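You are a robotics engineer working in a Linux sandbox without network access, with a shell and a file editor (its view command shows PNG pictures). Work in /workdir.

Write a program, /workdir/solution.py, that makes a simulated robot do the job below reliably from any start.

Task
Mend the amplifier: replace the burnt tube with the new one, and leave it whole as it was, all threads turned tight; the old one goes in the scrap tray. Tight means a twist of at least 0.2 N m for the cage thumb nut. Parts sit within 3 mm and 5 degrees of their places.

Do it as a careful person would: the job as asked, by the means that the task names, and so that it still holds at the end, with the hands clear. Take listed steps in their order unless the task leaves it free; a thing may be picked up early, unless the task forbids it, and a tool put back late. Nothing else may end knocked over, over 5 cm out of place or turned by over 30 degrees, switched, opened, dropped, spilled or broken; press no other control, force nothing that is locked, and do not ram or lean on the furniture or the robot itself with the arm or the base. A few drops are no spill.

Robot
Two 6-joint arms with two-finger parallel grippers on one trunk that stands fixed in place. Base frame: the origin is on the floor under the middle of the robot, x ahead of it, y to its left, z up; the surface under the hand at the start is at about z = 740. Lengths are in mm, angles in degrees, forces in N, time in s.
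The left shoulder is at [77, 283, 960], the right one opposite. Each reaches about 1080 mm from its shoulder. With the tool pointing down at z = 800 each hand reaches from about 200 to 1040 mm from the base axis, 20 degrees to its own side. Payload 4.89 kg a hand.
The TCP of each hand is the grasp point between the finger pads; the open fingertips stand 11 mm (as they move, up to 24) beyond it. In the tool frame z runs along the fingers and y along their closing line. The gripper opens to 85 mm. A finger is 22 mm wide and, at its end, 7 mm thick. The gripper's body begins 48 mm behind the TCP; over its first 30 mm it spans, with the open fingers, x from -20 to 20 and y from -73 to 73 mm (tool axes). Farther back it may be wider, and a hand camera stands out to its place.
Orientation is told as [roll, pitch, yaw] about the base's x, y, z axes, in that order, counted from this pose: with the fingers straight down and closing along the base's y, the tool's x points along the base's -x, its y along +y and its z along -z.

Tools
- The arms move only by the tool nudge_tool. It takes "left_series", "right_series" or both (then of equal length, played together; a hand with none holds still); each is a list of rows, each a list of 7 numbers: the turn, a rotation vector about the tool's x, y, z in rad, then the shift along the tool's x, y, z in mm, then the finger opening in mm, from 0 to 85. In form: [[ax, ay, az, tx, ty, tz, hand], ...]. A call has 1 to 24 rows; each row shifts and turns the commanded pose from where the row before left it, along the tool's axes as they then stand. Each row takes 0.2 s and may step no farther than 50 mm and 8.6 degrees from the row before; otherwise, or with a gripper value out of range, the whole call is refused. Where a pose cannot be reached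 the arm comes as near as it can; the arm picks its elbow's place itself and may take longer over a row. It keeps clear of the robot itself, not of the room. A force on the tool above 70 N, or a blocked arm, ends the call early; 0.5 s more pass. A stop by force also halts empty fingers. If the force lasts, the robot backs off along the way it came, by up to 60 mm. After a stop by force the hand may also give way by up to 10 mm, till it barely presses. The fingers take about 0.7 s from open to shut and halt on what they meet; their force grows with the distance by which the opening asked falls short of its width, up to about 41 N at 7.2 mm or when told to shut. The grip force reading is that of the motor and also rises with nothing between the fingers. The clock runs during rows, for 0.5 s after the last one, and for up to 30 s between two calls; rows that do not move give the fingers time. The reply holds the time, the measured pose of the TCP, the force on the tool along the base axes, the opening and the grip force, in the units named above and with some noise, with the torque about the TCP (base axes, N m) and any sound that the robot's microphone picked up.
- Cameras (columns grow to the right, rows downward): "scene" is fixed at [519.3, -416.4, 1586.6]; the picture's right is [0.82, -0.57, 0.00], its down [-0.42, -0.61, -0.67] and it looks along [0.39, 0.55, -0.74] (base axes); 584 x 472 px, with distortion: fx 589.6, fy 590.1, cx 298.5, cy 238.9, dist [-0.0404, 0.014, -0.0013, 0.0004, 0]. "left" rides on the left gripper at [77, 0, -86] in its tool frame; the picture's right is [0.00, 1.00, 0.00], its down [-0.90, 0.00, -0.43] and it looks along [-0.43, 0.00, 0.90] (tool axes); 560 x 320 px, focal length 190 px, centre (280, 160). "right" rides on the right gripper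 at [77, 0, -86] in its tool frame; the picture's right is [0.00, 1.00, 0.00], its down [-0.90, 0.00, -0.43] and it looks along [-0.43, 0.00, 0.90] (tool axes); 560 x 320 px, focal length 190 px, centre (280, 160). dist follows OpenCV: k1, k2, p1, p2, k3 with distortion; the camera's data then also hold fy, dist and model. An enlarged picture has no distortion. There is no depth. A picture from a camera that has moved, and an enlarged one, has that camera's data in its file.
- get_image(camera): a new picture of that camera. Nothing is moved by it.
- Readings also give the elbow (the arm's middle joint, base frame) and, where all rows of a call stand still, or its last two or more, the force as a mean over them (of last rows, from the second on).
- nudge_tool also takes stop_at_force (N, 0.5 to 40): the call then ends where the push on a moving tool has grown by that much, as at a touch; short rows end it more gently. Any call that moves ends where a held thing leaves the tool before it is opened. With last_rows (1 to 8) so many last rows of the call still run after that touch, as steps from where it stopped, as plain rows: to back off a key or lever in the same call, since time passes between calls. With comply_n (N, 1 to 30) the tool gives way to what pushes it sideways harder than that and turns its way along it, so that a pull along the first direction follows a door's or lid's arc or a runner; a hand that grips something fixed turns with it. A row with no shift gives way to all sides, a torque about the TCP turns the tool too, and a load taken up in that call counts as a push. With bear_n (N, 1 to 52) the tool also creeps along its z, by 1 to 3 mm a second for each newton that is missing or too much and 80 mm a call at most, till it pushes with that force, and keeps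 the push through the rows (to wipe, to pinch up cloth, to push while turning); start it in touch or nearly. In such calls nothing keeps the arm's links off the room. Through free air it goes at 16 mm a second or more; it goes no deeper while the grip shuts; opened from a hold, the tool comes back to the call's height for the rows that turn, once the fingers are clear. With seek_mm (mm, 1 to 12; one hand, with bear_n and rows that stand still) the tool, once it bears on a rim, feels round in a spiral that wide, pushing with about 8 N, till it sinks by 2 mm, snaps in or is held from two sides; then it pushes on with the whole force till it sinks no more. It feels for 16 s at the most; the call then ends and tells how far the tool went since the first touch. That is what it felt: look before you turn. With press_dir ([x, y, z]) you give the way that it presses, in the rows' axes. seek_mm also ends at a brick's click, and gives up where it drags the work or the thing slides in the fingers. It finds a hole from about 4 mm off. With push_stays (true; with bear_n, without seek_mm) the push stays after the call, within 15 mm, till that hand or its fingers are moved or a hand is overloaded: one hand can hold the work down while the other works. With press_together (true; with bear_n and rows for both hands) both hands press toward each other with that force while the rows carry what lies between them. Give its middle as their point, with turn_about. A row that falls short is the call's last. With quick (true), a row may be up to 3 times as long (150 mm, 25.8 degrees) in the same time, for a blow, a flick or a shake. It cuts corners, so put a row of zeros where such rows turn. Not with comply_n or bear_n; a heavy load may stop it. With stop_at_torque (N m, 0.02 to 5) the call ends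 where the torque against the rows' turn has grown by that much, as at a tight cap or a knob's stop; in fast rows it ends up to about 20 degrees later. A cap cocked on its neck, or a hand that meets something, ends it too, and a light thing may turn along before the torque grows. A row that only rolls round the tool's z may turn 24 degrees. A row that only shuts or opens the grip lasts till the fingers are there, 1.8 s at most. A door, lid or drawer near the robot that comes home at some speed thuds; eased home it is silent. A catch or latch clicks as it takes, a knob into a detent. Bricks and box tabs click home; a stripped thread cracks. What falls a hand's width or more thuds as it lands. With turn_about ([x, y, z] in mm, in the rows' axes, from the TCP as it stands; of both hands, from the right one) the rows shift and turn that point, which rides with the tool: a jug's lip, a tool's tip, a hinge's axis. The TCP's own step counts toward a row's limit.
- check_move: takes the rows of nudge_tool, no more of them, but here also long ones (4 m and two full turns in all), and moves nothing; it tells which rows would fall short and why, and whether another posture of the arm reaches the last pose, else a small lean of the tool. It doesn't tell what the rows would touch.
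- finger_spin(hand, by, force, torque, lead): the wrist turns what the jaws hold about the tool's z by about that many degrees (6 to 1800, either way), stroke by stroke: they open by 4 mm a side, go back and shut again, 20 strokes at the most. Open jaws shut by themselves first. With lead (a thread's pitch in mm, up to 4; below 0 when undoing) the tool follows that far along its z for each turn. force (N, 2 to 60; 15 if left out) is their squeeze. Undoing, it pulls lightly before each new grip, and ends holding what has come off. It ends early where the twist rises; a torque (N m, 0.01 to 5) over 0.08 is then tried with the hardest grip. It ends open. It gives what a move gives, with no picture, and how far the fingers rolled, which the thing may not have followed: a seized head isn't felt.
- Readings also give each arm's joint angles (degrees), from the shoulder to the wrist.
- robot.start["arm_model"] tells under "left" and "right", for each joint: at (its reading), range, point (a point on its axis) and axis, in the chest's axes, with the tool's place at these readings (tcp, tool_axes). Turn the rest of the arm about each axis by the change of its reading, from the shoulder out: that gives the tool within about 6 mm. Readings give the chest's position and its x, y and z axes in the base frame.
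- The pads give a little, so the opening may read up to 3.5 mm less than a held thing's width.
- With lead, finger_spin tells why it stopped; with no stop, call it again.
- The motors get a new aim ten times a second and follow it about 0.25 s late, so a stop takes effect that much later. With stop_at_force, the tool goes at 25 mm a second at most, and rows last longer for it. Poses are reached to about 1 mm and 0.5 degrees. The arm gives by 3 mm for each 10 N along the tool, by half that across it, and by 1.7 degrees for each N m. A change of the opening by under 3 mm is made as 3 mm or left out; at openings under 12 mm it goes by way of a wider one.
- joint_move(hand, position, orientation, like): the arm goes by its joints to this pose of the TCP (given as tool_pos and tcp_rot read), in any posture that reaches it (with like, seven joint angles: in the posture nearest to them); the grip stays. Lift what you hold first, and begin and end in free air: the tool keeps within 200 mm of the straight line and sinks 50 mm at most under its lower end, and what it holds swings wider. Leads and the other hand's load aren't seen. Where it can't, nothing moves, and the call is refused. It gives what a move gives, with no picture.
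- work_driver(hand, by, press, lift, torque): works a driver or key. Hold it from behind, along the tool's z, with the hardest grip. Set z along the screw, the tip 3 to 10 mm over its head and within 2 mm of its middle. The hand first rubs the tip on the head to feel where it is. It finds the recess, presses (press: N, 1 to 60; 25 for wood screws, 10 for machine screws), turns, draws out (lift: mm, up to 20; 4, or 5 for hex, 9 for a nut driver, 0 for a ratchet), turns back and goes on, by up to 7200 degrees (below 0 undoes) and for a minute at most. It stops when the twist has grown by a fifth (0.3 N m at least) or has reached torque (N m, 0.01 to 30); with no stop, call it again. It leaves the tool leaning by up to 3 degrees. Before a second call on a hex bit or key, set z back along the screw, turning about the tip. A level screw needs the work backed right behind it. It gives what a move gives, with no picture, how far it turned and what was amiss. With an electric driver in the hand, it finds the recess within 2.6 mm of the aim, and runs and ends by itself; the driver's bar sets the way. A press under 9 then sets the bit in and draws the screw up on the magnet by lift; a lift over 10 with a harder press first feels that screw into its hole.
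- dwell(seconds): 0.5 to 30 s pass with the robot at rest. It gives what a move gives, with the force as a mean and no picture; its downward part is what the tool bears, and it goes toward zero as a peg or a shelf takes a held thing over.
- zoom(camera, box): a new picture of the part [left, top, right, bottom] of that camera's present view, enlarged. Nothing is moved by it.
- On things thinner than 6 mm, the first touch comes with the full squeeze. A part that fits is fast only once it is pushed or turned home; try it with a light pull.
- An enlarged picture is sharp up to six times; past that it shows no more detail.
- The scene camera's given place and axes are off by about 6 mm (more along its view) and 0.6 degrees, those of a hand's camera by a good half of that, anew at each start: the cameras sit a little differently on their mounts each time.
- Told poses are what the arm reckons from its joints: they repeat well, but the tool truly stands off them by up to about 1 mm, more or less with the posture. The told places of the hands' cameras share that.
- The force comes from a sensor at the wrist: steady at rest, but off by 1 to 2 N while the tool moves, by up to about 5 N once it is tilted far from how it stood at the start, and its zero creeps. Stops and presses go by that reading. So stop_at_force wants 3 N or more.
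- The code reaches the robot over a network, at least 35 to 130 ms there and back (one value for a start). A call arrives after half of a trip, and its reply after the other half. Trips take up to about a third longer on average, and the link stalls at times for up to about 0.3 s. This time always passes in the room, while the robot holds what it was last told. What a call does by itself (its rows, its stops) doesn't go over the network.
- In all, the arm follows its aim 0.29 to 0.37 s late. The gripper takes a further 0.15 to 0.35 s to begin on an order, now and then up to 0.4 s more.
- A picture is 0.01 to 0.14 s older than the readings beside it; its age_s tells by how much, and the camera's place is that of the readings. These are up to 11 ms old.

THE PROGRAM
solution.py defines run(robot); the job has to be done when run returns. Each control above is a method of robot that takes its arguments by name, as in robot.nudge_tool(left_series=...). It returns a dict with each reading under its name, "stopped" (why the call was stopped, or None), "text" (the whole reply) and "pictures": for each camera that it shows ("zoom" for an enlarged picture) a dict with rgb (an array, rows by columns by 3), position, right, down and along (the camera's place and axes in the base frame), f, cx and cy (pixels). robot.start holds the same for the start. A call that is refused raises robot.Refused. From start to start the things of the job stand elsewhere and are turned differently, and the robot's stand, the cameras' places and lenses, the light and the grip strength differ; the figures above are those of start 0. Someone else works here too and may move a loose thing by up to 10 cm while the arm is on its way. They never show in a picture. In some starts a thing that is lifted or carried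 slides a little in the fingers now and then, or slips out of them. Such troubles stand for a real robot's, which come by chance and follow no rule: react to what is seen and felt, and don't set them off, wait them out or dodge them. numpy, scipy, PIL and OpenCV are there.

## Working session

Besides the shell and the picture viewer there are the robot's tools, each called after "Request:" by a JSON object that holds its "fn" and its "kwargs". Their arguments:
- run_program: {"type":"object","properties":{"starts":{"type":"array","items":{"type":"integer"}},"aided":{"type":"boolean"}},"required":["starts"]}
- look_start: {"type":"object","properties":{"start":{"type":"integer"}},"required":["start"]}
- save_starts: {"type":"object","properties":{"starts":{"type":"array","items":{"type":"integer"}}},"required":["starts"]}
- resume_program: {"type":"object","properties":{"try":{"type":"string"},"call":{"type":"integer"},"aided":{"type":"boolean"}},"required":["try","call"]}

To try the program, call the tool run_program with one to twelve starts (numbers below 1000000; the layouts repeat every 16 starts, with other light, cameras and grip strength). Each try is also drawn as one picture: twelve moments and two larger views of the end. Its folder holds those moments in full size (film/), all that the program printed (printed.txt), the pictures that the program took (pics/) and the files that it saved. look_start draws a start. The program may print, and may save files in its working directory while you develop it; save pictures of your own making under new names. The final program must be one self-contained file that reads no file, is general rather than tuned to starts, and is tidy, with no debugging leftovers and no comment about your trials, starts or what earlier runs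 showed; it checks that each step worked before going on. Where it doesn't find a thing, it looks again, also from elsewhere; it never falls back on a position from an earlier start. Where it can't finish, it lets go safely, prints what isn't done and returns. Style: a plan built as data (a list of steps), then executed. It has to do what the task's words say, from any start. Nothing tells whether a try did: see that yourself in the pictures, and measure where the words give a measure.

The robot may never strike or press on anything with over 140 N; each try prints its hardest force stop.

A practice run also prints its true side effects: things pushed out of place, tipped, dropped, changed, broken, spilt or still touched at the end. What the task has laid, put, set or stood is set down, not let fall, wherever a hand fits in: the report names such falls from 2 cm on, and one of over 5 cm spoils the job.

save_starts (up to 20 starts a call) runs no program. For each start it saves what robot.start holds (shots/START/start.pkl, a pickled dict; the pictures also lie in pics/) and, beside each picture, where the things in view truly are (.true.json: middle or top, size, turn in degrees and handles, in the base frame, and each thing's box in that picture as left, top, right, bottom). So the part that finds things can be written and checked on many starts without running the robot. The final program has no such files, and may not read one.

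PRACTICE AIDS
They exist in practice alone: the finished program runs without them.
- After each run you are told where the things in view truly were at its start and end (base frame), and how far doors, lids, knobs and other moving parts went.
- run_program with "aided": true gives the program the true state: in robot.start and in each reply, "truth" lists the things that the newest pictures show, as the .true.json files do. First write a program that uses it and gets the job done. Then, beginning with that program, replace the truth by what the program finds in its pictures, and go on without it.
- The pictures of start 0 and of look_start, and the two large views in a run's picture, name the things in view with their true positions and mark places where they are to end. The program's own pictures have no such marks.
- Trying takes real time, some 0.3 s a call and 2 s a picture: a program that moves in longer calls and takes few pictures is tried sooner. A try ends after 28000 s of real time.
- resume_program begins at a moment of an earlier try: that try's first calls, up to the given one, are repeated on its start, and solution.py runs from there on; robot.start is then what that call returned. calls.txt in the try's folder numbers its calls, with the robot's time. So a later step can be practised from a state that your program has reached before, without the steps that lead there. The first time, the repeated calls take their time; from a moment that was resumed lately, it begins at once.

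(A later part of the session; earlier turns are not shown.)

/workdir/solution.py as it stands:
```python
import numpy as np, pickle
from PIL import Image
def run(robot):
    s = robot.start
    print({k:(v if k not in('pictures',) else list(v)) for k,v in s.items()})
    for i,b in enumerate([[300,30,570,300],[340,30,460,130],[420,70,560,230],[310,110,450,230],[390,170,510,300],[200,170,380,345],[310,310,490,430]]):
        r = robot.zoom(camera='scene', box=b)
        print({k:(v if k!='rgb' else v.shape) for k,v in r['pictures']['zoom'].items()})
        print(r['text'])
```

View /workdir/pics/all0.png

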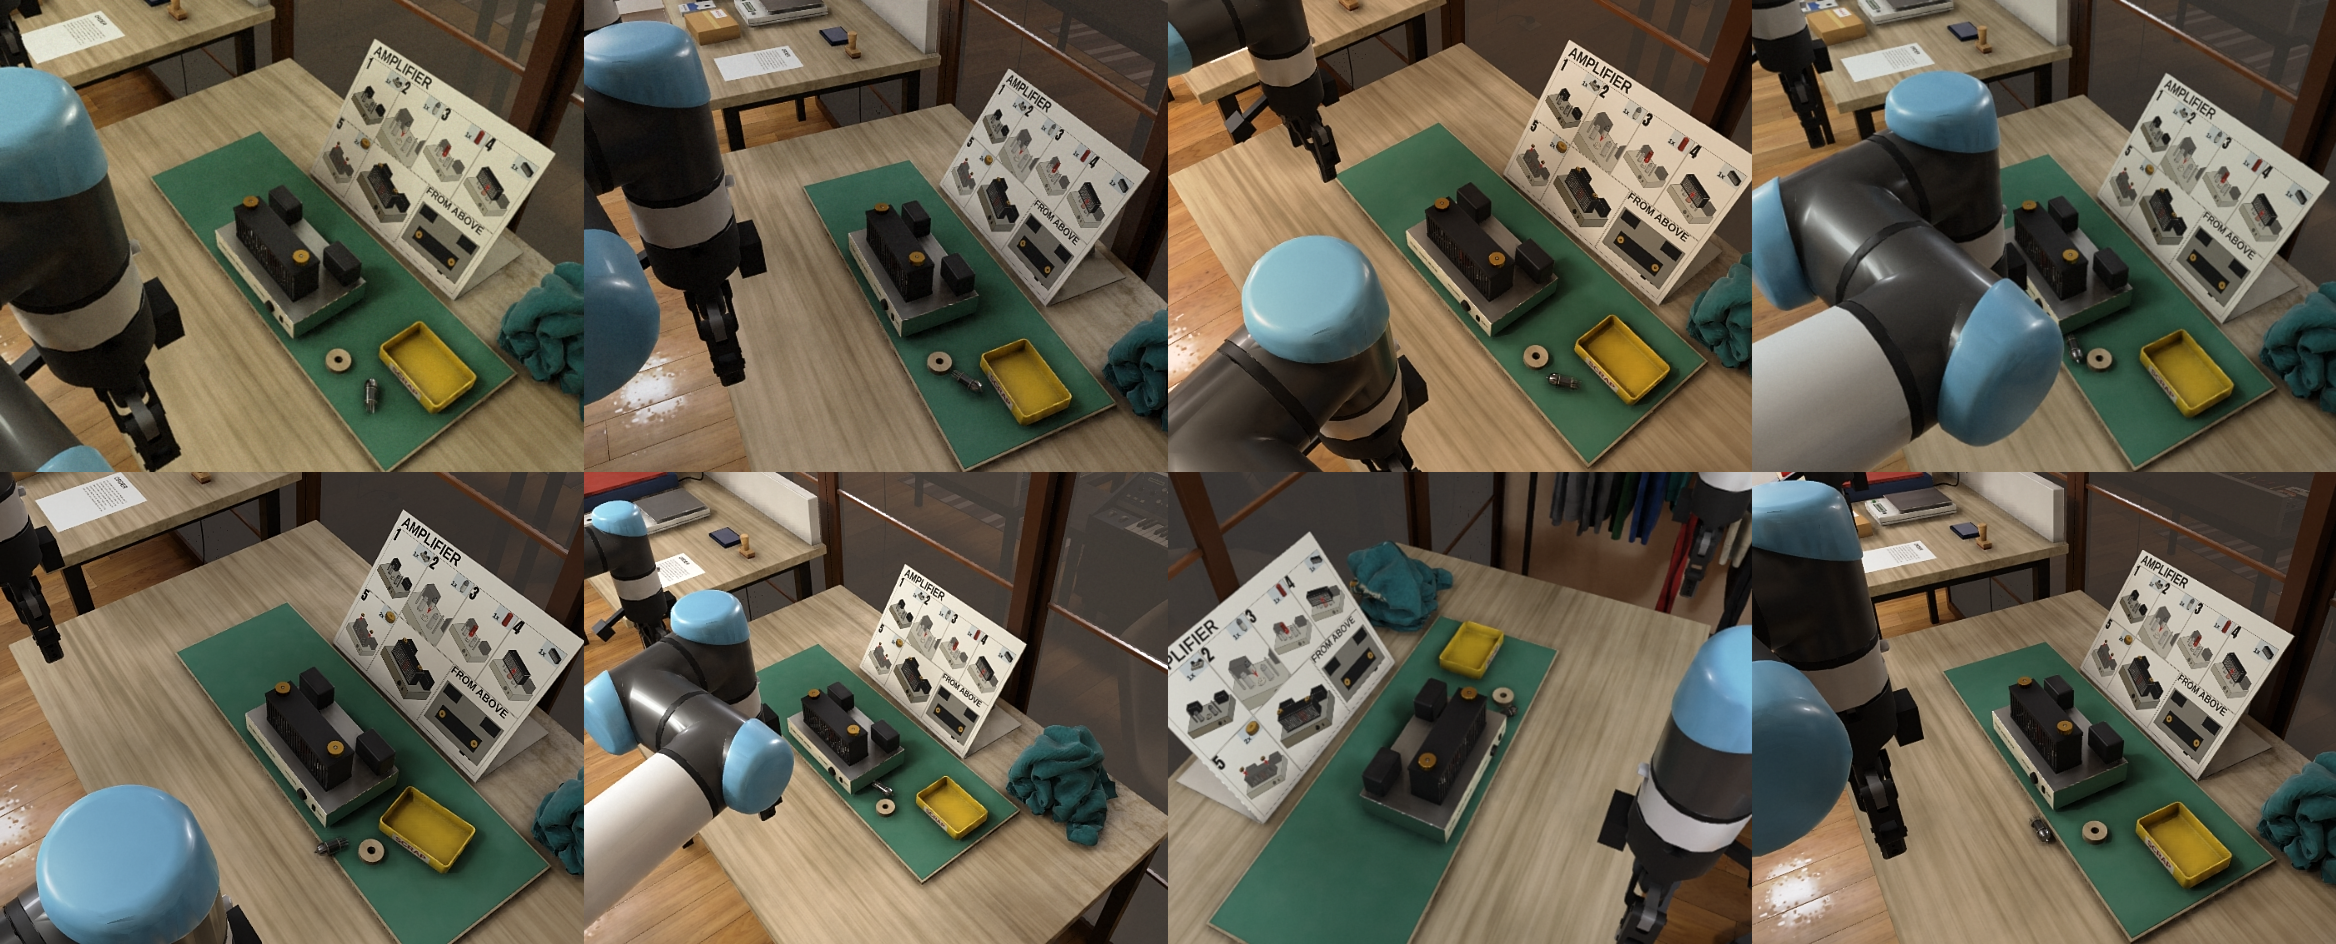

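View /workdir/pics/all1.png

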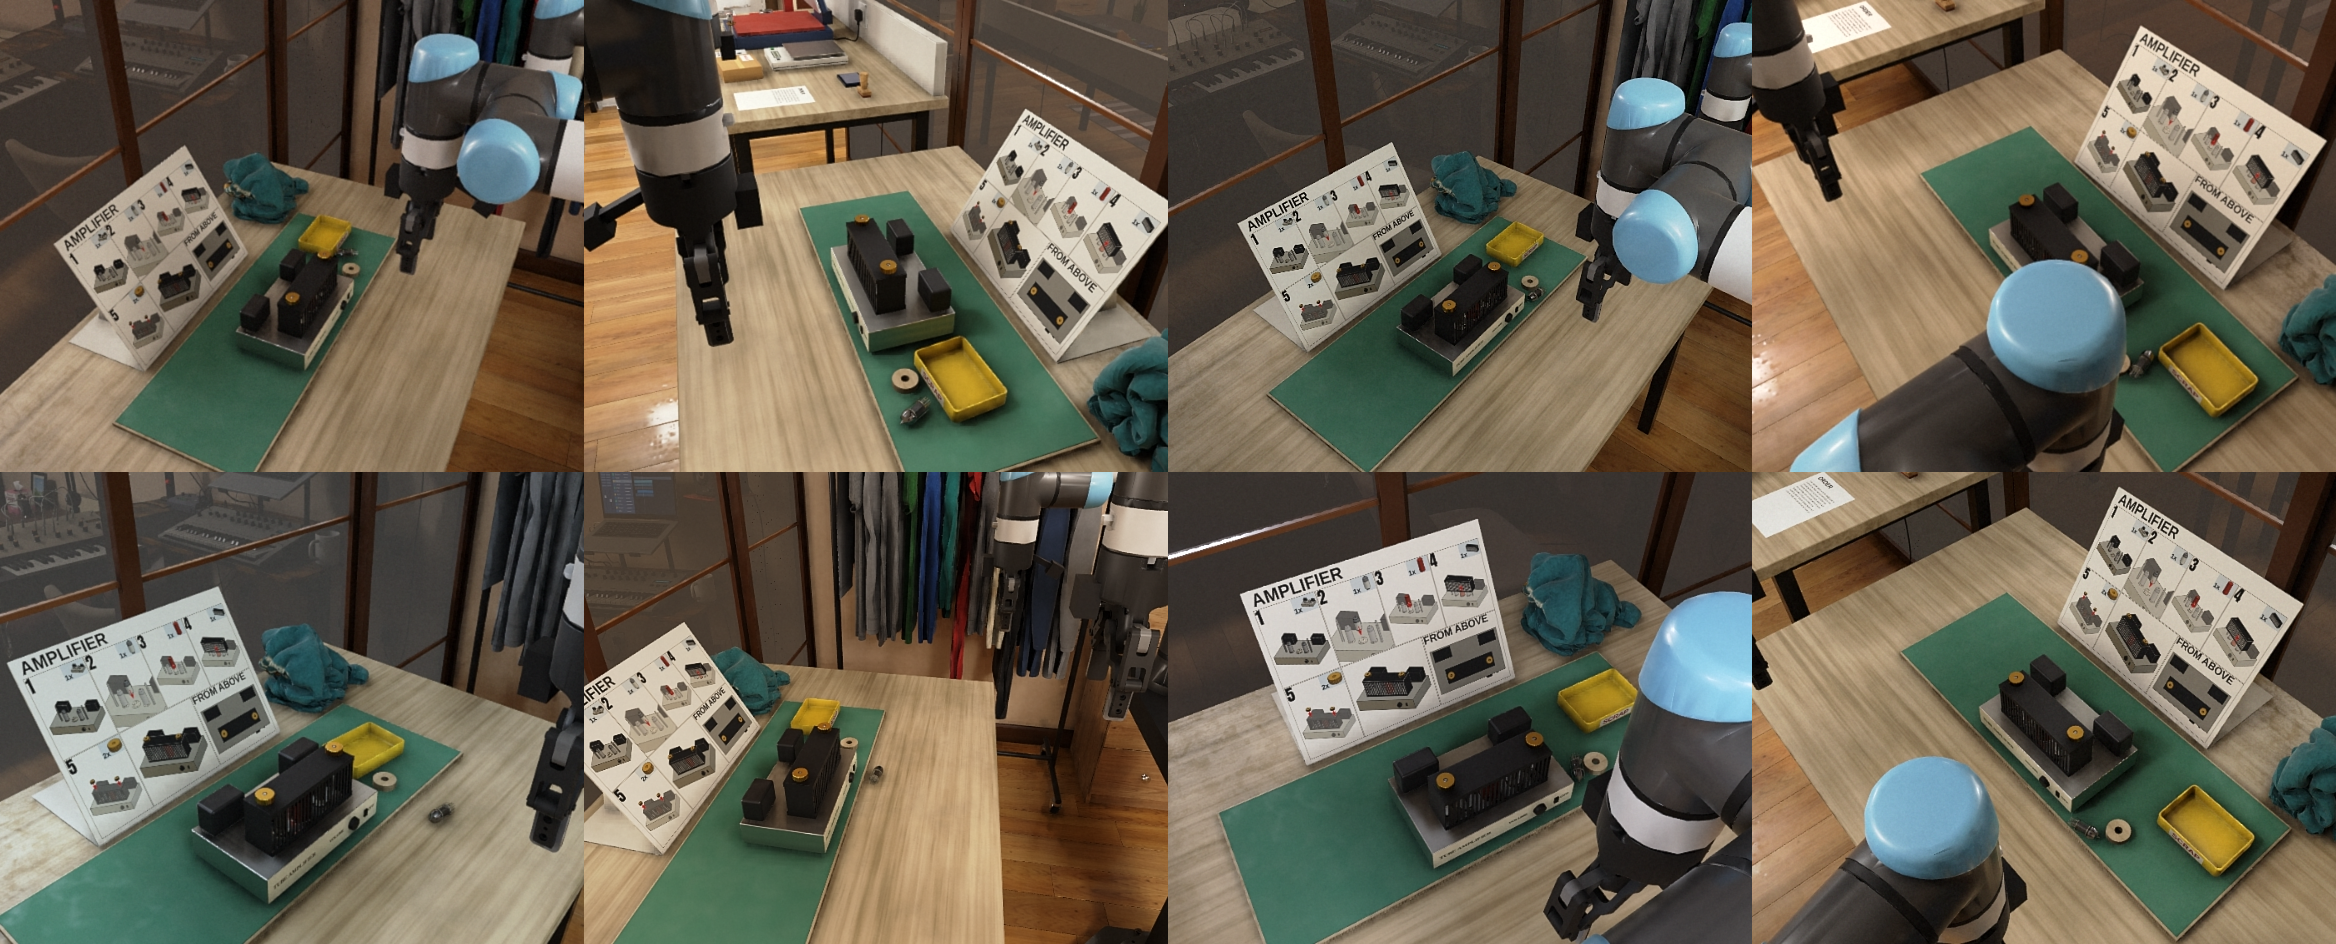

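```bash
mkdir -p /workdir/dev; cd /workdir/dev; cat > base.py <<'E'
import numpy as np, cv2, pickle, time
from scipy.spatial.transform import Rotation as Rot
R0 = np.diag([-1.0, 1.0, -1.0])
def rotv(v): return Rot.from_rotvec(v).as_matrix()
def rpy(roll, pitch, yaw): return Rot.from_euler('xyz', [roll, pitch, yaw], degrees=True).as_matrix() @ R0
def to_rpy(R): return Rot.from_matrix(R @ R0.T).as_euler('xyz', degrees=True)
def down(yaw): return rpy(0, 0, yaw)
class Kin:
    def __init__(s, start, hand):
        m = start['arm_model'][hand]
        C = np.array(start['chest axes'], float).T; c = np.array(start['chest position'], float)
        k = [0, 1, 3, 4, 5, 6]
        s.at = np.array(m['at'])[k]; s.range = np.array(m['range'])[k]
        s.point = np.array(m['point'])[k] @ C.T + c
        s.axis = np.array(m['axis'])[k] @ C.T
        s.axis /= np.linalg.norm(s.axis, axis=1)[:, None]
        s.tcp = C @ m['tcp'] + c
        s.R = Rot.from_matrix(C @ np.array(m['tool_axes']).T).as_matrix()
    def fk(s, q):
        R = np.eye(3); t = np.zeros(3); P = []; A = []
        for i in range(6):
            P.append(R @ s.point[i] + t); A.append(R @ s.axis[i])
            Ri = cv2.Rodrigues(s.axis[i] * np.radians(q[i] - s.at[i]))[0]
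            t = t + R @ (s.point[i] - Ri @ s.point[i]); R = R @ Ri
        return R @ s.tcp + t, R @ s.R, np.array(P), np.array(A)
    def ik(s, p, R, q0):
        q = np.array(q0, float)
        for it in range(80):
            pp, RR, P, A = s.fk(q)
            e = np.r_[p - pp, 300 * cv2.Rodrigues(R @ RR.T)[0].ravel()]
            if np.linalg.norm(e) < 0.05: return q
            J = np.vstack([np.cross(A, pp - P).T, 300 * A.T])
            d = np.degrees(np.linalg.solve(J.T @ J + 30 * np.eye(6), J.T @ e))
            q = np.clip(q + d * min(1, 20 / np.abs(d).max()), s.range[:, 0], s.range[:, 1])
        return None
E
cat > reach.py <<'E'
from base import *
st=pickle.load(open('../shots/0/start.pkl','rb'))
K={h:Kin(st,h) for h in('left','right')}
for h,pts in [('left',[(870,140,830),(870,140,950),(870,140,1000),(870,66,880),(870,66,930),(870,66,960),(870,66,1000),(850,-60,790),(857,-137,762),(862,73,762),(881,-18,762)]),('right',[(870,140,830),(870,66,880),(850,-60,790),(857,-137,762),(862,73,762),(881,-18,762),(960,-150,770),(930,-150,770),(960,-50,770)])]:
    for p in pts:
        for y in (0,90,-90):
            q=K[h].ik(np.array(p,float),down(y),K[h].at)
            print(h,p,y,None if q is None else q.round(0),end=' | ')
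        print()
E
python3 reach.py
```

```text
left (870, 140, 830) 0 [ 10.  60.  45. 105.  90.  10.] | left (870, 140, 830) 90 [ 10.  60.  45. 105.  90. 100.] | left (870, 140, 830) -90 [ 10.  60.  45. 105.  90. -80.] | 
left (870, 140, 950) 0 [10. 57. 34. 90. 90. 10.] | left (870, 140, 950) 90 [ 10.  57.  34.  90.  90. 100.] | left (870, 140, 950) -90 [ 10.  57.  34.  90.  90. -80.] | 
left (870, 140, 1000) 0 [10. 57. 25. 82. 90. 10.] | left (870, 140, 1000) 90 [ 10.  57.  25.  82.  90. 100.] | left (870, 140, 1000) -90 [ 10.  57.  25.  82.  90. -80.] | 
left (870, 66, 880) 0 [15. 64. 29. 93. 90. 15.] | left (870, 66, 880) 90 [ 15.  64.  29.  93.  90. 105.] | left (870, 66, 880) -90 [ 15.  64.  29.  93.  90. -75.] | 
left (870, 66, 930) 0 [15. 64. 22. 86. 90. 15.] | left (870, 66, 930) 90 [ 15.  64.  22.  86.  90. 105.] | left (870, 66, 930) -90 [ 15.  64.  22.  86.  90. -75.] | 
left (870, 66, 960) 0 [15. 66. 14. 80. 90. 15.] | left (870, 66, 960) 90 [ 15.  66.  14.  80.  90. 105.] | left (870, 66, 960) -90 [ 15.  66.  14.  80.  90. -75.] | 
left (870, 66, 1000) 0 None | left (870, 66, 1000) 90 None | left (870, 66, 1000) -90 None | 
left (850, -60, 790) 0 None | left (850, -60, 790) 90 None | left (850, -60, 790) -90 None | 
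left (857, -137, 762) 0 None | left (857, -137, 762) 90 None | left (857, -137, 762) -90 None | 
left (862, 73, 762) 0 [ 15.  67.  41. 108.  90.  15.] | left (862, 73, 762) 90 [ 15.  67.  41. 108.  90. 105.] | left (862, 73, 762) -90 [ 15.  67.  41. 108.  90. -75.] | 
left (881, -18, 762) 0 None | left (881, -18, 762) 90 None | left (881, -18, 762) -90 None | 
right (870, 140, 830) 0 None | right (870, 140, 830) 90 None | right (870, 140, 830) -90 None | 
right (870, 66, 880) 0 None | right (870, 66, 880) 90 None | right (870, 66, 880) -90 None | 
right (850, -60, 790) 0 [ 16.  64.  43. 107.  90.  16.] | right (850, -60, 790) 90 [ 16.  64.  43. 107.  90. -74.] | right (850, -60, 790) -90 [ 16.  64.  43. 107.  90. 106.] | 
right (857, -137, 762) 0 [ 10.  62.  51. 113.  90.  10.] | right (857, -137, 762) 90 [ 10.  62.  51. 113.  90. -80.] | right (857, -137, 762) -90 [ 10.  62.  51. 113.  90. 100.] | 
right (862, 73, 762) 0 None | right (862, 73, 762) 90 None | right (862, 73, 762) -90 None | 
right (881, -18, 762) 0 [18. 78. 19. 97. 90. 18.] | right (881, -18, 762) 90 [ 18.  78.  19.  97.  90. -72.] | right (881, -18, 762) -90 [ 18.  78.  19.  97.  90. 108.] | 
right (960, -150, 770) 0 None | right (960, -150, 770) 90 None | right (960, -150, 770) -90 None | 
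right (930, -150, 770) 0 [ 9. 76. 21. 97. 90.  9.] | right (930, -150, 770) 90 [  9.  76.  21.  97.  90. -81.] | right (930, -150, 770) -90 [ 9. 76. 21. 97. 90. 99.] | 
right (960, -50, 770) 0 None | right (960, -50, 770) 90 None | right (960, -50, 770) -90 None | 
```

```bash
cd /workdir/dev; cat >> base.py <<'E'
def unit(v): v=np.asarray(v,float); return v/np.linalg.norm(v)
class Bot:
    def __init__(s, robot):
        s.r = robot; s.last = robot.start; s.n=0
        s.open = {h: min(85, max(0,s.last[h+'_width'])) for h in ('left','right')}
        s.pics = dict(robot.start.get('pictures',{}))
    def call(s, name, **k):
        r = getattr(s.r, name)(**k)
        if 'left_tool_pos' in r: s.last = r
        s.pics.update(r.get('pictures', {}))
        if 'truth' in r: s.truth = r['truth']
        return r
    def pose(s, h):
        return np.array(s.last[h+'_tool_pos'], float), rpy(*s.last[h+'_tcp_rot'])
    def rows(s, h, way, grip, step=40, turn=8):
        p, R = s.pose(h); out = []
        for p1, R1 in way:
            p1 = np.array(p1, float); w = Rot.from_matrix(R.T @ R1).as_rotvec()
            n = max(1, int(np.ceil(max(np.linalg.norm(p1-p)/step, np.degrees(np.linalg.norm(w))/turn))))
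            d = (p1-p)/n
            for i in range(n):
                out.append([*(w/n), *(R.T @ d), grip]); R = R @ rotv(w/n)
            p = p1
        return [[float(x) for x in r] for r in out]
    def move(s, h, p, R=None, grip=None, step=40, turn=8, **k):
        if grip is not None: s.open[h] = grip
        if R is None: R = s.pose(h)[1]
        rows = s.rows(h, [(p, R)], s.open[h], step, turn)
        for i in range(0, len(rows), 24):
            r = s.call('nudge_tool', **{h+'_series': rows[i:i+24]}, **k)
            if r['stopped']: break
        s.show(h, r); return r
    def grip(s, h, w):
        s.open[h] = w
        r = s.call('nudge_tool', **{h+'_series': [[0,0,0,0,0,0,w]]}); s.show(h, r); return r
    def show(s, h, r):
        print(r.get('clock'), h, r[h+'_tool_pos'], r[h+'_tcp_rot'], 'F', r[h+'_force'], 'T', r[h+'_ft_torque'], 'w', r[h+'_width'], 'g', r[h+'_grasp_force'], r['stopped'], list(r.get('pictures',{})), [l for l in r['text'].split('\n') if not l.startswith(('left_','right_','chest','clock'))])
    def zoom_at(s, cam, p, half):
        u = project(s.pics[cam], p); c = s.pics[cam]; H,W = c['rgb'].shape[:2]
        hx, hy = half*W/H, half
        x = np.clip(u[0], hx, W-hx); y = np.clip(u[1], hy, H-hy)
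        return s.call('zoom', camera=cam, box=[float(x-hx), float(y-hy), float(x+hx), float(y+hy)])['pictures']['zoom']
def project(c, p):
    d = np.asarray(p, float) - c['position']
    z = d @ c['along']
    return np.stack([c['cx'] + c['f']*(d @ c['right'])/z, c['cy'] + c['f']*(d @ c['down'])/z], -1)
def things(b, name): return [t for t in b.truth if name in t['name']]
E
cat > mk.sh <<'E'
#!/bin/bash
cd /workdir/dev; cat base.py $1 > ../solution.py
E
chmod +x mk.sh
cat > e1.py <<'E'
def run(robot):
    b = Bot(robot)
    r=b.move('right', [857,-137,860], down(0)); print(r['text'])
    b.zoom_at('right',[857,-137,762],30)
    b.zoom_at('right',[850,-60,762],30)
    b.move('right', [857,-137,800], down(-41))
    b.zoom_at('right',[857,-137,762],40)
    b.move('right', [857,-137,800], down(139-180+90))
    b.zoom_at('right',[857,-137,762],40)
    b.move('right', [857,-137,850], down(0))
    b.move('right', [700,-237,950], down(0))
    b.move('left', [870,140,980], down(0))
    b.zoom_at('left',[870,140,880],70)
    b.move('left', [870,214,920], down(0))
    b.zoom_at('left',[870,214,880],30)
    b.move('left', [870,214,880], down(0), grip=45)
    b.zoom_at('left',[870,214,880],60)
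    r=b.call('finger_spin',hand='left',by=-1800,lead=-0.8); b.show('left',r); print(r['text'])
    b.call('get_image',camera='left')
    b.zoom_at('left',[870,214,880],60)
    print(b.truth)
E
./mk.sh e1.py
```

```text
(no output)
```

Request:
{"fn": "run_program", "kwargs": {"starts": [0], "aided": true}}

```text
start 0: the program ran to its end; ended at 82 s after 18 calls; force stops 0; side effects: none; picture: runs/003_start0/film.png
truly, at the start (base frame, mm): black tube cage middle [870.0, 140.0, 836.0], turned -90.0 degrees; new tube middle [857.0, -137.0, 762.0], turned -41.0 degrees; red screening can middle [870.0, 140.0, 833.0], turned -90.0 degrees; cage thumb nut middle [870.0, 214.0, 879.0], turned -90.0 degrees; cage thumb nut middle [870.0, 66.0, 879.0], turned -90.0 degrees; amp scrap top [960.0, -150.0, 755.0], turned -90.0 degrees
truly, at the end (base frame, mm): black tube cage middle [870.0, 140.0, 836.0], turned -90.0 degrees; new tube middle [858.0, -138.0, 762.0], turned -41.0 degrees; red screening can middle [870.0, 140.0, 833.0], turned -90.0 degrees; cage thumb nut middle [870.0, 214.0, 881.0], turned -119.0 degrees; cage thumb nut middle [870.0, 66.0, 879.0], turned -90.0 degrees; amp scrap top [960.0, -150.0, 755.0], turned -90.0 degrees; amplifier chassis middle [895.0, 140.0, 818.0], turned -90.0 degrees; amplifier repair board middle [940.0, 140.0, 751.0], turned -90.0 degrees; tube amplifier leaflet middle [1193.0, 136.0, 873.0], turned -89.0 degrees; scrap tray middle [960.0, -150.0, 765.0], turned -90.0 degrees
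93.0] [-1.9, -0.5, -0.1] F [-2.2, -11.0, 23.8] T [-0.9, 0.1, 0.0] w 47.6 g 10.2 None [] ["left joints allow a turn about the tool's z of: [180.0, -170.0]"]
81.7 left [869.8, 213.8, 899.6] [0.0, 0.4, 150.7] F [-0.4, -0.1, 0.0] T [0.04, -0.04, 0.01] w 38.8 g 0.0 None [] ['fingers rolled: -691.0', 'strokes: 6']
clock: 81.7
left_tool_pos: [869.8, 213.8, 899.6]
left_tcp_rot: [0.0, 0.4, 150.7]
left_force: [-0.4, -0.1, 0.0]
left_mean force: [-0.38, -0.04, -0.05]
left_ft_torque: [0.04, -0.04, 0.01]
left_width: 38.8
left_grasp_force: 0.0
left_joint angles: [5.0, 52.8, 0.0, 48.3, 101.5, 89.8, 155.7]
left_elbow: [397.0, 383.9, 1216.9]
right_tool_pos: [700.1, -237.5, 950.0]
right_tcp_rot: [-0.1, 0.2, 0.0]
right_force: [-0.3, -0.3, 0.2]
right_mean force: [-0.28, -0.27, 0.26]
right_ft_torque: [0.05, -0.05, -0.01]
right_width: 85.2
right_grasp_force: 0.0
right_joint angles: [4.3, 26.5, 0.0, 85.6, 112.0, 90.1, 4.4]
right_elbow: [249.0, -399.1, 1339.9]
chest position: [-0.1, -0.1, 960.0]
chest axes: [[1.0, 0.0, 0.0], [0.0, 1.0, 0.0], [0.0, 0.0, 1.0]]
fingers rolled: -691.0
strokes: 6
[{'name': 'black tube cage', 'centre': [870.0, 140.0, 836.0], 'size': [180.0, 52.0, 73.0], 'yaw': -90.0, 'tilt': 0, 'foot_top_z': [800.0, 873.0]}, {'name': 'new tube', 'centre': [858.0, -138.0, 762.0], 'size': [22.0, 22.0, 53.0], 'yaw': -41.0, 'tilt': 90, 'foot_top_z': [750.0, 774.0]}, {'name': 'red screening can', 'centre': [870.0, 140.0, 833.0], 'size': [30.0, 28.0, 62.0], 'yaw': -90.0, 'tilt': 0, 'foot_top_z': [802.0, 864.0]}, {'name': 'cage thumb nut', 'centre': [870.0, 214.0, 881.0], 'size': [26.0, 26.0, 13.0], 'yaw': -119.0, 'tilt': 0, 'foot_top_z': [875.0, 888.0]}, {'name': 'cage thumb nut', 'centre': [870.0, 66.0, 879.0], 'size': [26.0, 26.0, 13.0], 'yaw': -90.0, 'tilt': 0, 'foot_top_z': [873.0, 886.0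]}, {'name': 'amp scrap', 'top': [960.0, -150.0, 755.0], 'size': [124.0, 84.0], 'yaw': -90.0}, {'name': 'amplifier chassis', 'centre': [895.0, 140.0, 818.0], 'size': [250.0, 150.0, 135.0], 'yaw': -90.0, 'tilt': 0, 'foot_top_z': [751.0, 886.0]}, {'name': 'amplifier repair board', 'centre': [940.0, 140.0, 751.0], 'size': [760.0, 280.0, 23.0], 'yaw': -90.0, 'tilt': 0, 'foot_top_z': [740.0, 763.0]}, {'name': 'tube amplifier leaflet', 'centre': [1193.0, 136.0, 873.0], 'size': [420.0, 193.0, 265.0], 'yaw': -89.0, 'tilt': 0, 'foot_top_z': [740.0, 1005.0]}, {'name': 'scrap tray', 'centre': [960.0, -150.0, 765.0], 'size': [130.0, 90.0, 28.0], 'yaw': -90.0, 'tilt': 0, 'foot_top_z': [751.0, 779.0]}]
```

```bash
cd /workdir; cut -c1-330 runs/003_start0/printed.txt | grep -v '^left_\|^right_\|^chest'; ls runs/003_start0/pics; cat runs/003_start0/calls.txt | cut -c1-200
cat > dev/mont.py <<'E'
import sys,glob
from PIL import Image, ImageDraw
out=sys.argv[1]; cols=int(sys.argv[2]); fs=sys.argv[3:]
ims=[Image.open(f).convert('RGB') for f in fs]
W=max(i.width for i in ims);H=max(i.height for i in ims)
M=Image.new('RGB',(W*cols,H*((len(ims)+cols-1)//cols)))
for i,(im,f) in enumerate(zip(ims,fs)):
    ImageDraw.Draw(im).text((3,3),'/'.join(f.split('/')[-3:]).replace('pics/',''),fill=(255,255,0))
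    M.paste(im,((i%cols)*W,(i//cols)*H))
M.save(out)
E
python3 dev/mont.py pics/m.png 3 runs/003_start0/pics/0[0-9][1-9]*.png runs/003_start0/pics/010*.png
```

```text
2.9 right [857.2, -137.0, 860.1] [0.0, 0.1, 0.0] F [-0.6, 0.1, 0.1] T [-0.01, -0.1, -0.01] w 85.2 g 0.1 None [] ["right joints allow a turn about the tool's z of: [160.0, -180.0]"]
clock: 2.9
right joints allow a turn about the tool's z of: [160.0, -180.0]
5.0 right [857.0, -136.8, 800.1] [0.1, -0.2, -41.0] F [0.2, 0.2, 0.5] T [-0.01, 0.02, -0.01] w 85.2 g 0.0 None [] ["right joints allow a turn about the tool's z of: [120.0, -220.0]"]
8.2 right [857.5, -136.5, 799.8] [0.2, -0.1, 49.1] F [-0.4, -0.6, 0.6] T [0.07, -0.06, -0.01] w 85.2 g 0.0 None [] ["right joints allow a turn about the tool's z of: [210.0, -130.0]"]
10.4 right [856.9, -137.2, 850.1] [-0.2, -0.1, -0.1] F [-0.1, -0.4, -0.4] T [0.05, -0.04, -0.01] w 85.2 g 0.1 None [] ["right joints allow a turn about the tool's z of: [160.0, -180.0]"]
12.3 right [699.7, -237.7, 950.0] [0.0, 0.0, 0.0] F [0.2, -0.9, -0.2] T [0.12, 0.06, 0.0] w 85.2 g 0.1 None [] ["right joints allow a turn about the tool's z of: [170.0, -180.0]"]
15.0 left [869.9, 140.3, 980.0] [0.0, 0.0, 0.0] F [-0.4, 0.1, 0.0] T [-0.04, -0.04, 0.02] w 85.2 g 0.0 None [] ["left joints allow a turn about the tool's z of: [180.0, -160.0]"]
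16.4 left [870.6, 213.9, 919.9] [-0.1, -0.1, 0.0] F [-0.1, 0.4, -0.1] T [-0.05, -0.01, 0.0] w 85.2 g 0.1 None [] ["left joints allow a turn about the tool's z of: [180.0, -170.0]"]
18.1 left [870.3, 208.6, 893.0] [-1.9, -0.5, -0.1] F [-2.2, -11.0, 23.8] T [-0.9, 0.1, 0.0] w 47.6 g 10.2 None [] ["left joints allow a turn about the tool's z of: [180.0, -170.0]"]
81.7 left [869.8, 213.8, 899.6] [0.0, 0.4, 150.7] F [-0.4, -0.1, 0.0] T [0.04, -0.04, 0.01] w 38.8 g 0.0 None [] ['fingers rolled: -691.0', 'strokes: 6']
clock: 81.7
fingers rolled: -691.0
strokes: 6
[{'name': 'black tube cage', 'centre': [870.0, 140.0, 836.0], 'size': [180.0, 52.0, 73.0], 'yaw': -90.0, 'tilt': 0, 'foot_top_z': [800.0, 873.0]}, {'name': 'new tube', 'centre': [858.0, -138.0, 762.0], 'size': [22.0, 22.0, 53.0], 'yaw': -41.0, 'tilt': 90, 'foot_top_z': [750.0, 774.0]}, {'name': 'red screening can', 'centre': [87
000_left.json
000_left.png
000_right.json
000_right.png
000_scene.json
000_scene.png
002_zoom.json
002_zoom.png
003_zoom.json
003_zoom.png
005_zoom.json
005_zoom.png
008_zoom.json
008_zoom.png
013_zoom.json
013_zoom.png
016_zoom.json
016_zoom.png
018_zoom.json
018_zoom.png
021_left.json
021_left.png
022_zoom.json
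022_zoom.png
1 2.9 s nudge_tool
2 3.0 s zoom
3 3.0 s zoom
4 5.0 s nudge_tool
5 5.0 s zoom
6 8.2 s nudge_tool
7 8.2 s zoom
8 10.4 s nudge_tool
9 12.3 s nudge_tool
10 15.0 s nudge_tool
11 15.1 s zoom
12 16.4 s nudge_tool
13 16.5 s zoom
14 18.1 s nudge_tool
15 18.2 s zoom
16 81.7 s finger_spin
17 81.8 s get_image
18 81.8 s zoomTraceback (most recent call last):
  File "/workdir/dev/mont.py", line 4, in <module>
    ims=[Image.open(f).convert('RGB') for f in fs]
         ~~~~~~~~~~^^^
    fp = builtins.open(filename, "rb")
FileNotFoundError: [Errno 2] No such file or directory: 'runs/003_start0/pics/010*.png'
```

View /workdir/pics/m.png

```text
The path /workdir/pics/m.png does not exist. Please provide a valid path.
```

```bash
cd /workdir; python3 dev/mont.py pics/m.png 3 $(ls runs/003_start0/pics/*.png | grep -v 000_)
```

```text
(no output)
```

View /workdir/pics/m.png

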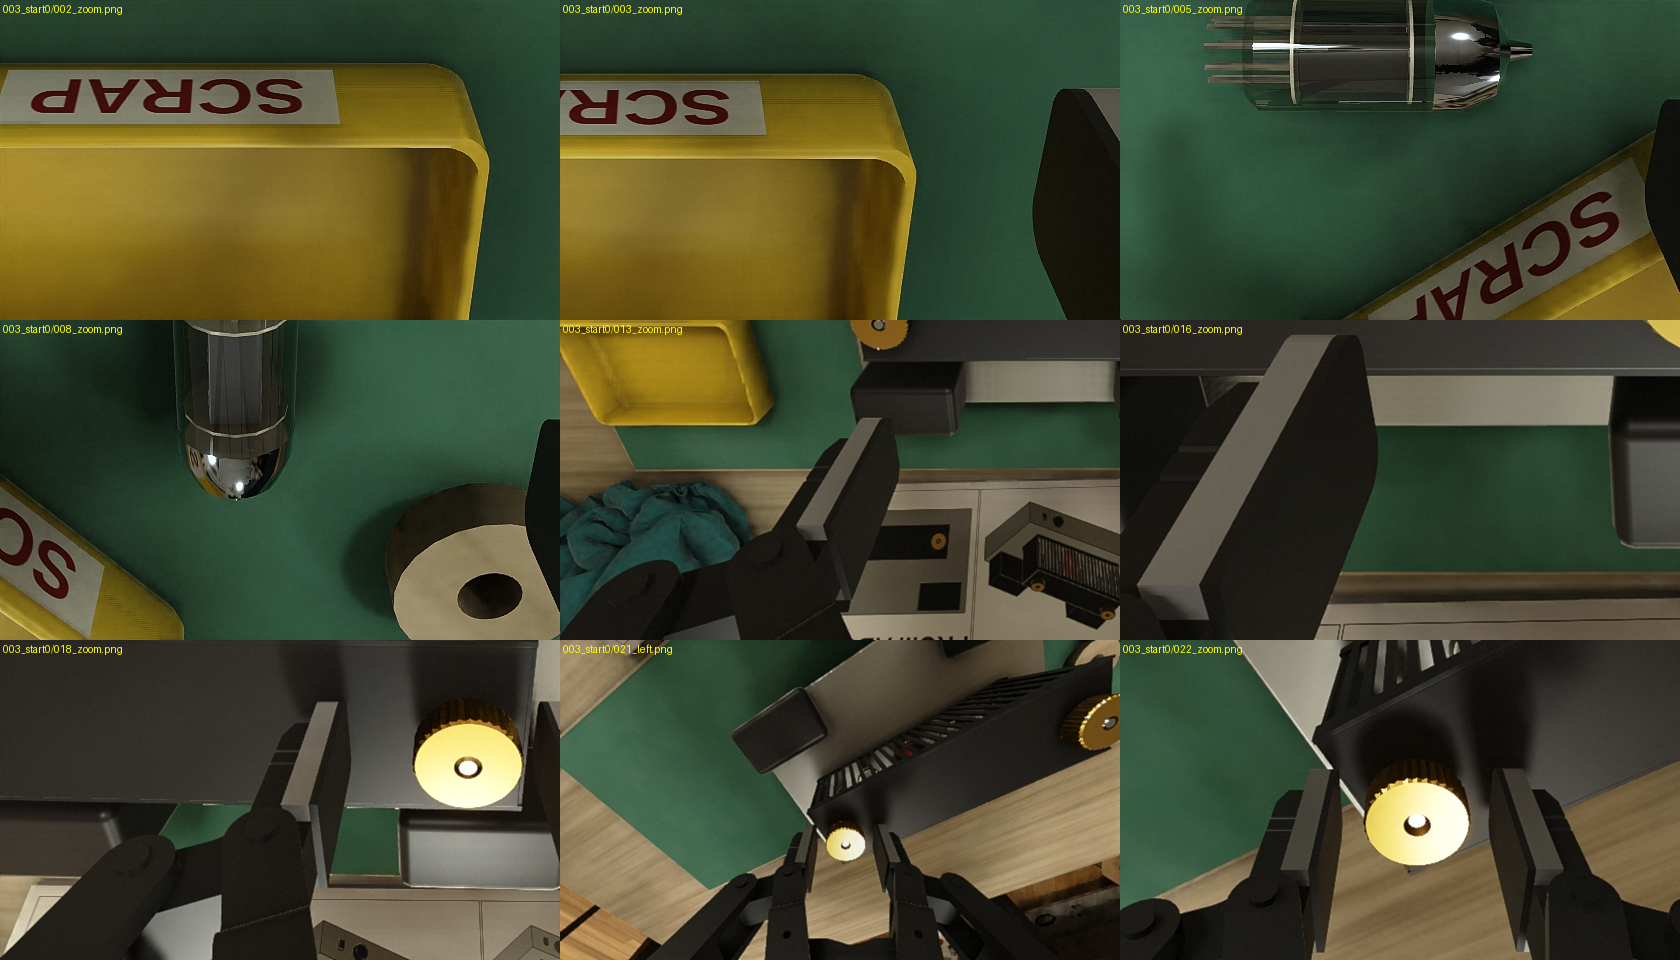

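```bash
cd /workdir/dev; python3 - <<'E'
s=open('base.py').read()
s=s.replace("""        u = project(s.pics[cam], p); c = s.pics[cam]; H,W = c['rgb'].shape[:2]
""","""        c = s.cam(cam); u = project(c, p); H,W = (472,584) if cam=='scene' else (320,560)
""")
s=s.replace("""    def zoom_at(""","""    def cam(s, h):
        if h=='scene': return s.pics['scene']
        p,R=s.pose(h)
        return dict(position=p+R@[77,0,-86], right=R@[0,1,0], down=R@[-.9026,0,-.4305], along=R@[-.4305,0,.9026], f=189.9,cx=280,cy=160)
    def zoom_at(""")
s=s.replace("s.pics = dict(robot.start.get('pictures',{}))","s.pics = dict(robot.start.get('pictures',{})); s.truth=robot.start.get('truth')")
open('base.py','w').write(s)
E
cat > e2.py <<'E'
def tr(b,name,cam='left'):
    b.call('get_image',camera=cam)
    print([(t['name'],t['centre'],t['yaw'],t['tilt'],t['size']) for t in b.truth if name in t['name'] and 'centre' in t])
def run(robot):
    b = Bot(robot)
    b.move('right', [857,-137,800], down(-41))
    b.zoom_at('right',[857,-137,762],40)
    b.move('right', [857,-137,800], down(-131))
    b.zoom_at('right',[857,-137,762],40)
    b.move('right', [857,-137,850], down(0))
    b.move('right', [700,-237,950], down(0))
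    b.move('left', [870,214,960], down(0), grip=40)
    for y,park in ((214,[850,320]),(66,[850,370])):
        b.move('left', [870,y,930], down(0), grip=40)
        b.zoom_at('left',[870,y,880],30)
        b.move('left', [870,y,899], down(0))
        for i in range(8):
            r=b.call('finger_spin',hand='left',by=-1800,lead=-1.0); b.show('left',r)
            tr(b,'nut')
            if r['stopped'] or r['left_width']<30: break
        b.open['left']=0
        p,R=b.pose('left')
        b.move('left',p+[0,0,25],R)
        b.zoom_at('left',[870,y,890],50)
        b.move('left',[870,y,930],down(0))
        b.move('left',[*park,930],down(0))
        b.move('left',[*park,790],down(0))
        b.move('left',[*park,765],down(0),stop_at_force=4)
        b.grip('left',40)
        b.move('left',[*park,800],down(0))
        b.zoom_at('left',[*park,760],30)
        tr(b,'nut')
        b.move('left',[*park,930],down(0))
    b.move('left', [870,140,930], down(0), grip=85)
    b.call('get_image',camera='left')
    b.zoom_at('left',[870,66,880],27)
    b.zoom_at('left',[870,214,880],27)
E
./mk.sh e2.py
```

```text
(no output)
```

Request:
{"fn": "run_program", "kwargs": {"starts": [0], "aided": true}}

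```text
start 0: the program ran to its end; ended at 469 s after 53 calls; force stops 0; side effects: none; picture: runs/004_start0/film.png
truly, at the start (base frame, mm): black tube cage middle [870.0, 140.0, 836.0], turned -90.0 degrees; new tube middle [857.0, -137.0, 762.0], turned -41.0 degrees; red screening can middle [870.0, 140.0, 833.0], turned -90.0 degrees; cage thumb nut middle [870.0, 214.0, 879.0], turned -90.0 degrees; cage thumb nut middle [870.0, 66.0, 879.0], turned -90.0 degrees; amp scrap top [960.0, -150.0, 755.0], turned -90.0 degrees
truly, at the end (base frame, mm): black tube cage middle [870.0, 140.0, 836.0], turned -90.0 degrees; new tube middle [858.0, -138.0, 762.0], turned -41.0 degrees; red screening can middle [870.0, 140.0, 833.0], turned -90.0 degrees; cage thumb nut middle [850.0, 320.0, 757.0], turned 90.0 degrees; cage thumb nut middle [850.0, 370.0, 757.0], turned -89.0 degrees; amp scrap top [960.0, -150.0, 755.0], turned -90.0 degrees; amplifier chassis middle [895.0, 140.0, 818.0], turned -90.0 degrees; amplifier repair board middle [940.0, 140.0, 751.0], turned -90.0 degrees; tube amplifier leaflet middle [1193.0, 136.0, 873.0], turned -89.0 degrees; scrap tray middle [960.0, -150.0, 765.0], turned -90.0 degrees
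26.0, 26.0, 13.0])]
451.5 left [870.2, 65.9, 911.1] [0.6, -0.1, 140.8] F [0.0, -0.2, -0.4] T [0.01, 0.0, 0.01] w 26.0 g 40.6 it has come off its thread and is still held [] ['fingers rolled: -720.0', 'strokes: 5', 'stopped: it has come off its thread and is still held']
[('cage thumb nut', [850.0, 320.0, 757.0], 90.0, 0, [26.0, 26.0, 13.0]), ('cage thumb nut', [870.0, 66.0, 890.0], 51.0, 1, [26.0, 26.0, 13.0])]
452.5 left [870.1, 65.7, 935.6] [0.6, -0.1, 140.8] F [0.2, -0.3, -0.5] T [0.04, 0.05, 0.01] w 26.0 g 40.9 None [] ["left joints allow a turn about the tool's z of: [330.0, -20.0]"]
456.9 left [869.9, 65.7, 931.0] [0.2, 0.0, 0.3] F [0.2, -0.5, -0.2] T [0.06, 0.05, 0.02] w 26.0 g 40.9 None [] ["left joints allow a turn about the tool's z of: [190.0, -160.0]"]
459.2 left [851.4, 369.9, 929.6] [0.0, -0.1, -0.3] F [0.1, -0.3, -0.3] T [0.05, -0.01, 0.0] w 26.0 g 40.3 None [] ["left joints allow a turn about the tool's z of: [160.0, -180.0]"]
460.9 left [849.5, 369.8, 789.8] [0.1, 0.0, 0.1] F [0.3, -0.3, -0.1] T [0.03, 0.07, 0.02] w 26.0 g 41.0 None [] ["left joints allow a turn about the tool's z of: [170.0, -180.0]"]
462.4 left [850.6, 369.7, 778.3] [0.1, 0.0, 0.2] F [0.0, -0.2, 1.1] T [0.02, 0.08, 0.03] w 26.0 g 40.8 stopped in row 1 (left hand): the force on the tool changed by as much as was asked; the commanded pose now lies on the row's line, as far along as the tool got [] ["left joints allow a turn about the tool's z of: [160.0, -180.0]", "stopped in row 1 (left hand): the force on the tool changed by as much as was asked; the commanded pose now lies on the row's line, as far along as the tool got"]
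464.0 left [850.7, 369.6, 778.3] [0.1, 0.0, 0.2] F [0.3, -0.2, 0.6] T [-0.01, 0.05, 0.04] w 39.6 g 0.0 None [] ["left joints allow a turn about the tool's z of: [160.0, -180.0]"]
464.9 left [849.3, 370.4, 800.2] [0.1, 0.0, -0.3] F [0.0, -0.1, -0.2] T [0.01, 0.03, 0.01] w 39.6 g 0.0 None [] ["left joints allow a turn about the tool's z of: [160.0, -180.0]"]
[('cage thumb nut', [850.0, 320.0, 757.0], 90.0, 0, [26.0, 26.0, 13.0]), ('cage thumb nut', [850.0, 370.0, 757.0], -89.0, 0, [26.0, 26.0, 13.0])]
466.6 left [849.9, 370.1, 929.6] [-0.3, 0.0, 0.2] F [0.1, -0.4, 0.0] T [0.05, 0.05, -0.01] w 39.6 g 0.1 None [] ["left joints allow a turn about the tool's z of: [160.0, -180.0]"]
468.7 left [869.8, 139.6, 930.4] [0.0, 0.0, -0.3] F [0.2, 0.1, 0.2] T [-0.02, 0.04, 0.01] w 85.2 g 0.0 None [] ["left joints allow a turn about the tool's z of: [180.0, -160.0]"]
```

```bash
cd /workdir; sed -i "s/if not l.startswith(('left_','right_','chest','clock'))/if not l.startswith(('left','right','chest','clock','stopped'))/; s/r\['stopped'\], list(r.get('pictures',{})),/(r['stopped'] or '')[:70],/" dev/base.py; sed 's/\["left joints[^]]*\]"\]//' runs/004_start0/printed.txt | cut -c1-290 | sed -n 7,30p;  python3 dev/mont.py pics/m.png 3 $(ls runs/004_start0/pics/*zoom.png | grep -v 000_)
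```

```text
17.0 left [870.1, 214.6, 899.7] [0.5, 0.0, 0.0] F [0.2, 0.4, -0.1] T [-0.06, 0.04, 0.02] w 40.0 g 0.0 None [] 
87.8 left [870.0, 213.8, 902.8] [0.0, -0.2, 149.9] F [-0.2, 0.0, -0.1] T [0.0, 0.01, 0.0] w 38.8 g 0.1 None [] ['fingers rolled: -870.0', 'strokes: 6']
[('cage thumb nut', [870.0, 214.0, 882.0], 60.0, 0, [26.0, 26.0, 13.0]), ('cage thumb nut', [870.0, 66.0, 879.0], -90.0, 0, [26.0, 26.0, 13.0])]
152.6 left [870.3, 213.5, 904.6] [0.0, 0.6, 149.8] F [-0.3, 0.0, -0.1] T [-0.02, -0.03, 0.0] w 38.8 g 0.0 None [] ['fingers rolled: -720.0', 'strokes: 5']
[('cage thumb nut', [870.0, 214.0, 884.0], 59.0, 0, [26.0, 26.0, 13.0]), ('cage thumb nut', [870.0, 66.0, 879.0], -90.0, 0, [26.0, 26.0, 13.0])]
218.0 left [870.0, 214.2, 906.3] [-0.6, 0.1, 149.7] F [0.0, 0.3, 0.1] T [-0.04, -0.01, 0.0] w 38.8 g 0.1 None [] ['fingers rolled: -720.0', 'strokes: 5']
[('cage thumb nut', [870.0, 214.0, 885.0], 59.0, 0, [26.0, 26.0, 13.0]), ('cage thumb nut', [870.0, 66.0, 879.0], -90.0, 0, [26.0, 26.0, 13.0])]
236.3 left [870.0, 214.0, 911.5] [-0.5, 0.1, 149.5] F [-0.1, -0.1, -0.8] T [0.04, 0.0, -0.01] w 26.0 g 41.3 it has come off its thread and is still held [] ['fingers rolled: -180.0', 'strokes: 2', 'stopped: it has come off its thread and is still held']
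[('cage thumb nut', [870.0, 214.0, 890.0], -121.0, 1, [26.0, 26.0, 13.0]), ('cage thumb nut', [870.0, 66.0, 879.0], -90.0, 0, [26.0, 26.0, 13.0])]
237.3 left [869.6, 214.0, 936.9] [-0.5, 0.1, 149.5] F [-0.5, 0.3, -0.7] T [-0.05, -0.06, -0.01] w 26.0 g 41.2 None [] 
241.9 left [869.6, 214.0, 928.9] [0.2, 0.0, 0.2] F [0.0, -0.1, -0.4] T [0.0, 0.01, 0.01] w 26.0 g 40.7 None [] 
243.2 left [850.5, 320.0, 930.3] [-0.2, 0.3, -0.2] F [0.1, -0.2, -0.5] T [0.04, 0.01, 0.02] w 26.0 g 40.8 None [] 
244.8 left [851.3, 319.8, 789.6] [0.0, -0.2, -0.2] F [-0.4, -0.1, -0.4] T [0.01, -0.04, 0.03] w 26.0 g 40.6 None [] 
246.2 left [850.1, 320.3, 778.9] [0.0, -0.2, 0.3] F [-0.2, -0.2, 1.2] T [0.03, -0.01, 0.04] w 26.0 g 40.8 stopped in row 1 (left hand): the force on the tool changed by as much as was asked; the commanded pose now lies on the row's line, as far along as the tool got [] ["left joints allow 
247.6 left [850.1, 320.4, 778.9] [0.0, -0.2, 0.3] F [-0.3, -0.1, 0.3] T [0.03, -0.02, 0.04] w 39.6 g 0.0 None [] 
248.5 left [849.5, 319.7, 799.6] [0.0, -0.2, -0.2] F [-0.4, -0.1, -0.4] T [0.01, -0.04, -0.01] w 39.6 g 0.0 None [] 
[('cage thumb nut', [850.0, 320.0, 757.0], 90.0, 0, [26.0, 26.0, 13.0]), ('cage thumb nut', [870.0, 66.0, 879.0], -90.0, 0, [26.0, 26.0, 13.0])]
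250.1 left [851.0, 320.0, 930.5] [-0.1, 0.3, -0.2] F [-0.7, -0.4, 0.1] T [0.05, -0.1, -0.05] w 39.6 g 0.0 None [] 
252.3 left [870.4, 65.7, 929.5] [0.1, 0.3, 0.3] F [-0.1, -0.3, 0.1] T [0.05, 0.04, 0.0] w 39.6 g 0.1 None [] 
253.3 left [870.4, 66.0, 898.9] [0.1, -0.1, -0.2] F [0.0, 0.0, 0.1] T [0.0, -0.01, 0.02] w 39.6 g 0.0 None [] 
324.0 left [870.2, 65.9, 901.4] [-0.3, -0.3, 140.5] F [-0.2, -0.3, -0.2] T [0.03, -0.01, 0.02] w 38.8 g 0.2 None [] ['fingers rolled: -860.0', 'strokes: 6']
[('cage thumb nut', [850.0, 320.0, 757.0], 90.0, 0, [26.0, 26.0, 13.0]), ('cage thumb nut', [870.0, 66.0, 882.0], 51.0, 0, [26.0, 26.0, 13.0])]
388.2 left [870.2, 65.9, 903.8] [0.6, -0.2, 140.4] F [0.3, -0.6, 0.0] T [0.08, 0.04, -0.01] w 38.8 g 0.1 None [] ['fingers rolled: -720.0', 'strokes: 5']
[('cage thumb nut', [850.0, 320.0, 757.0], 90.0, 0, [26.0, 26.0, 13.0]), ('cage thumb nut', [870.0, 66.0, 884.0], 51.0, 0, [26.0, 26.0, 13.0])]
```

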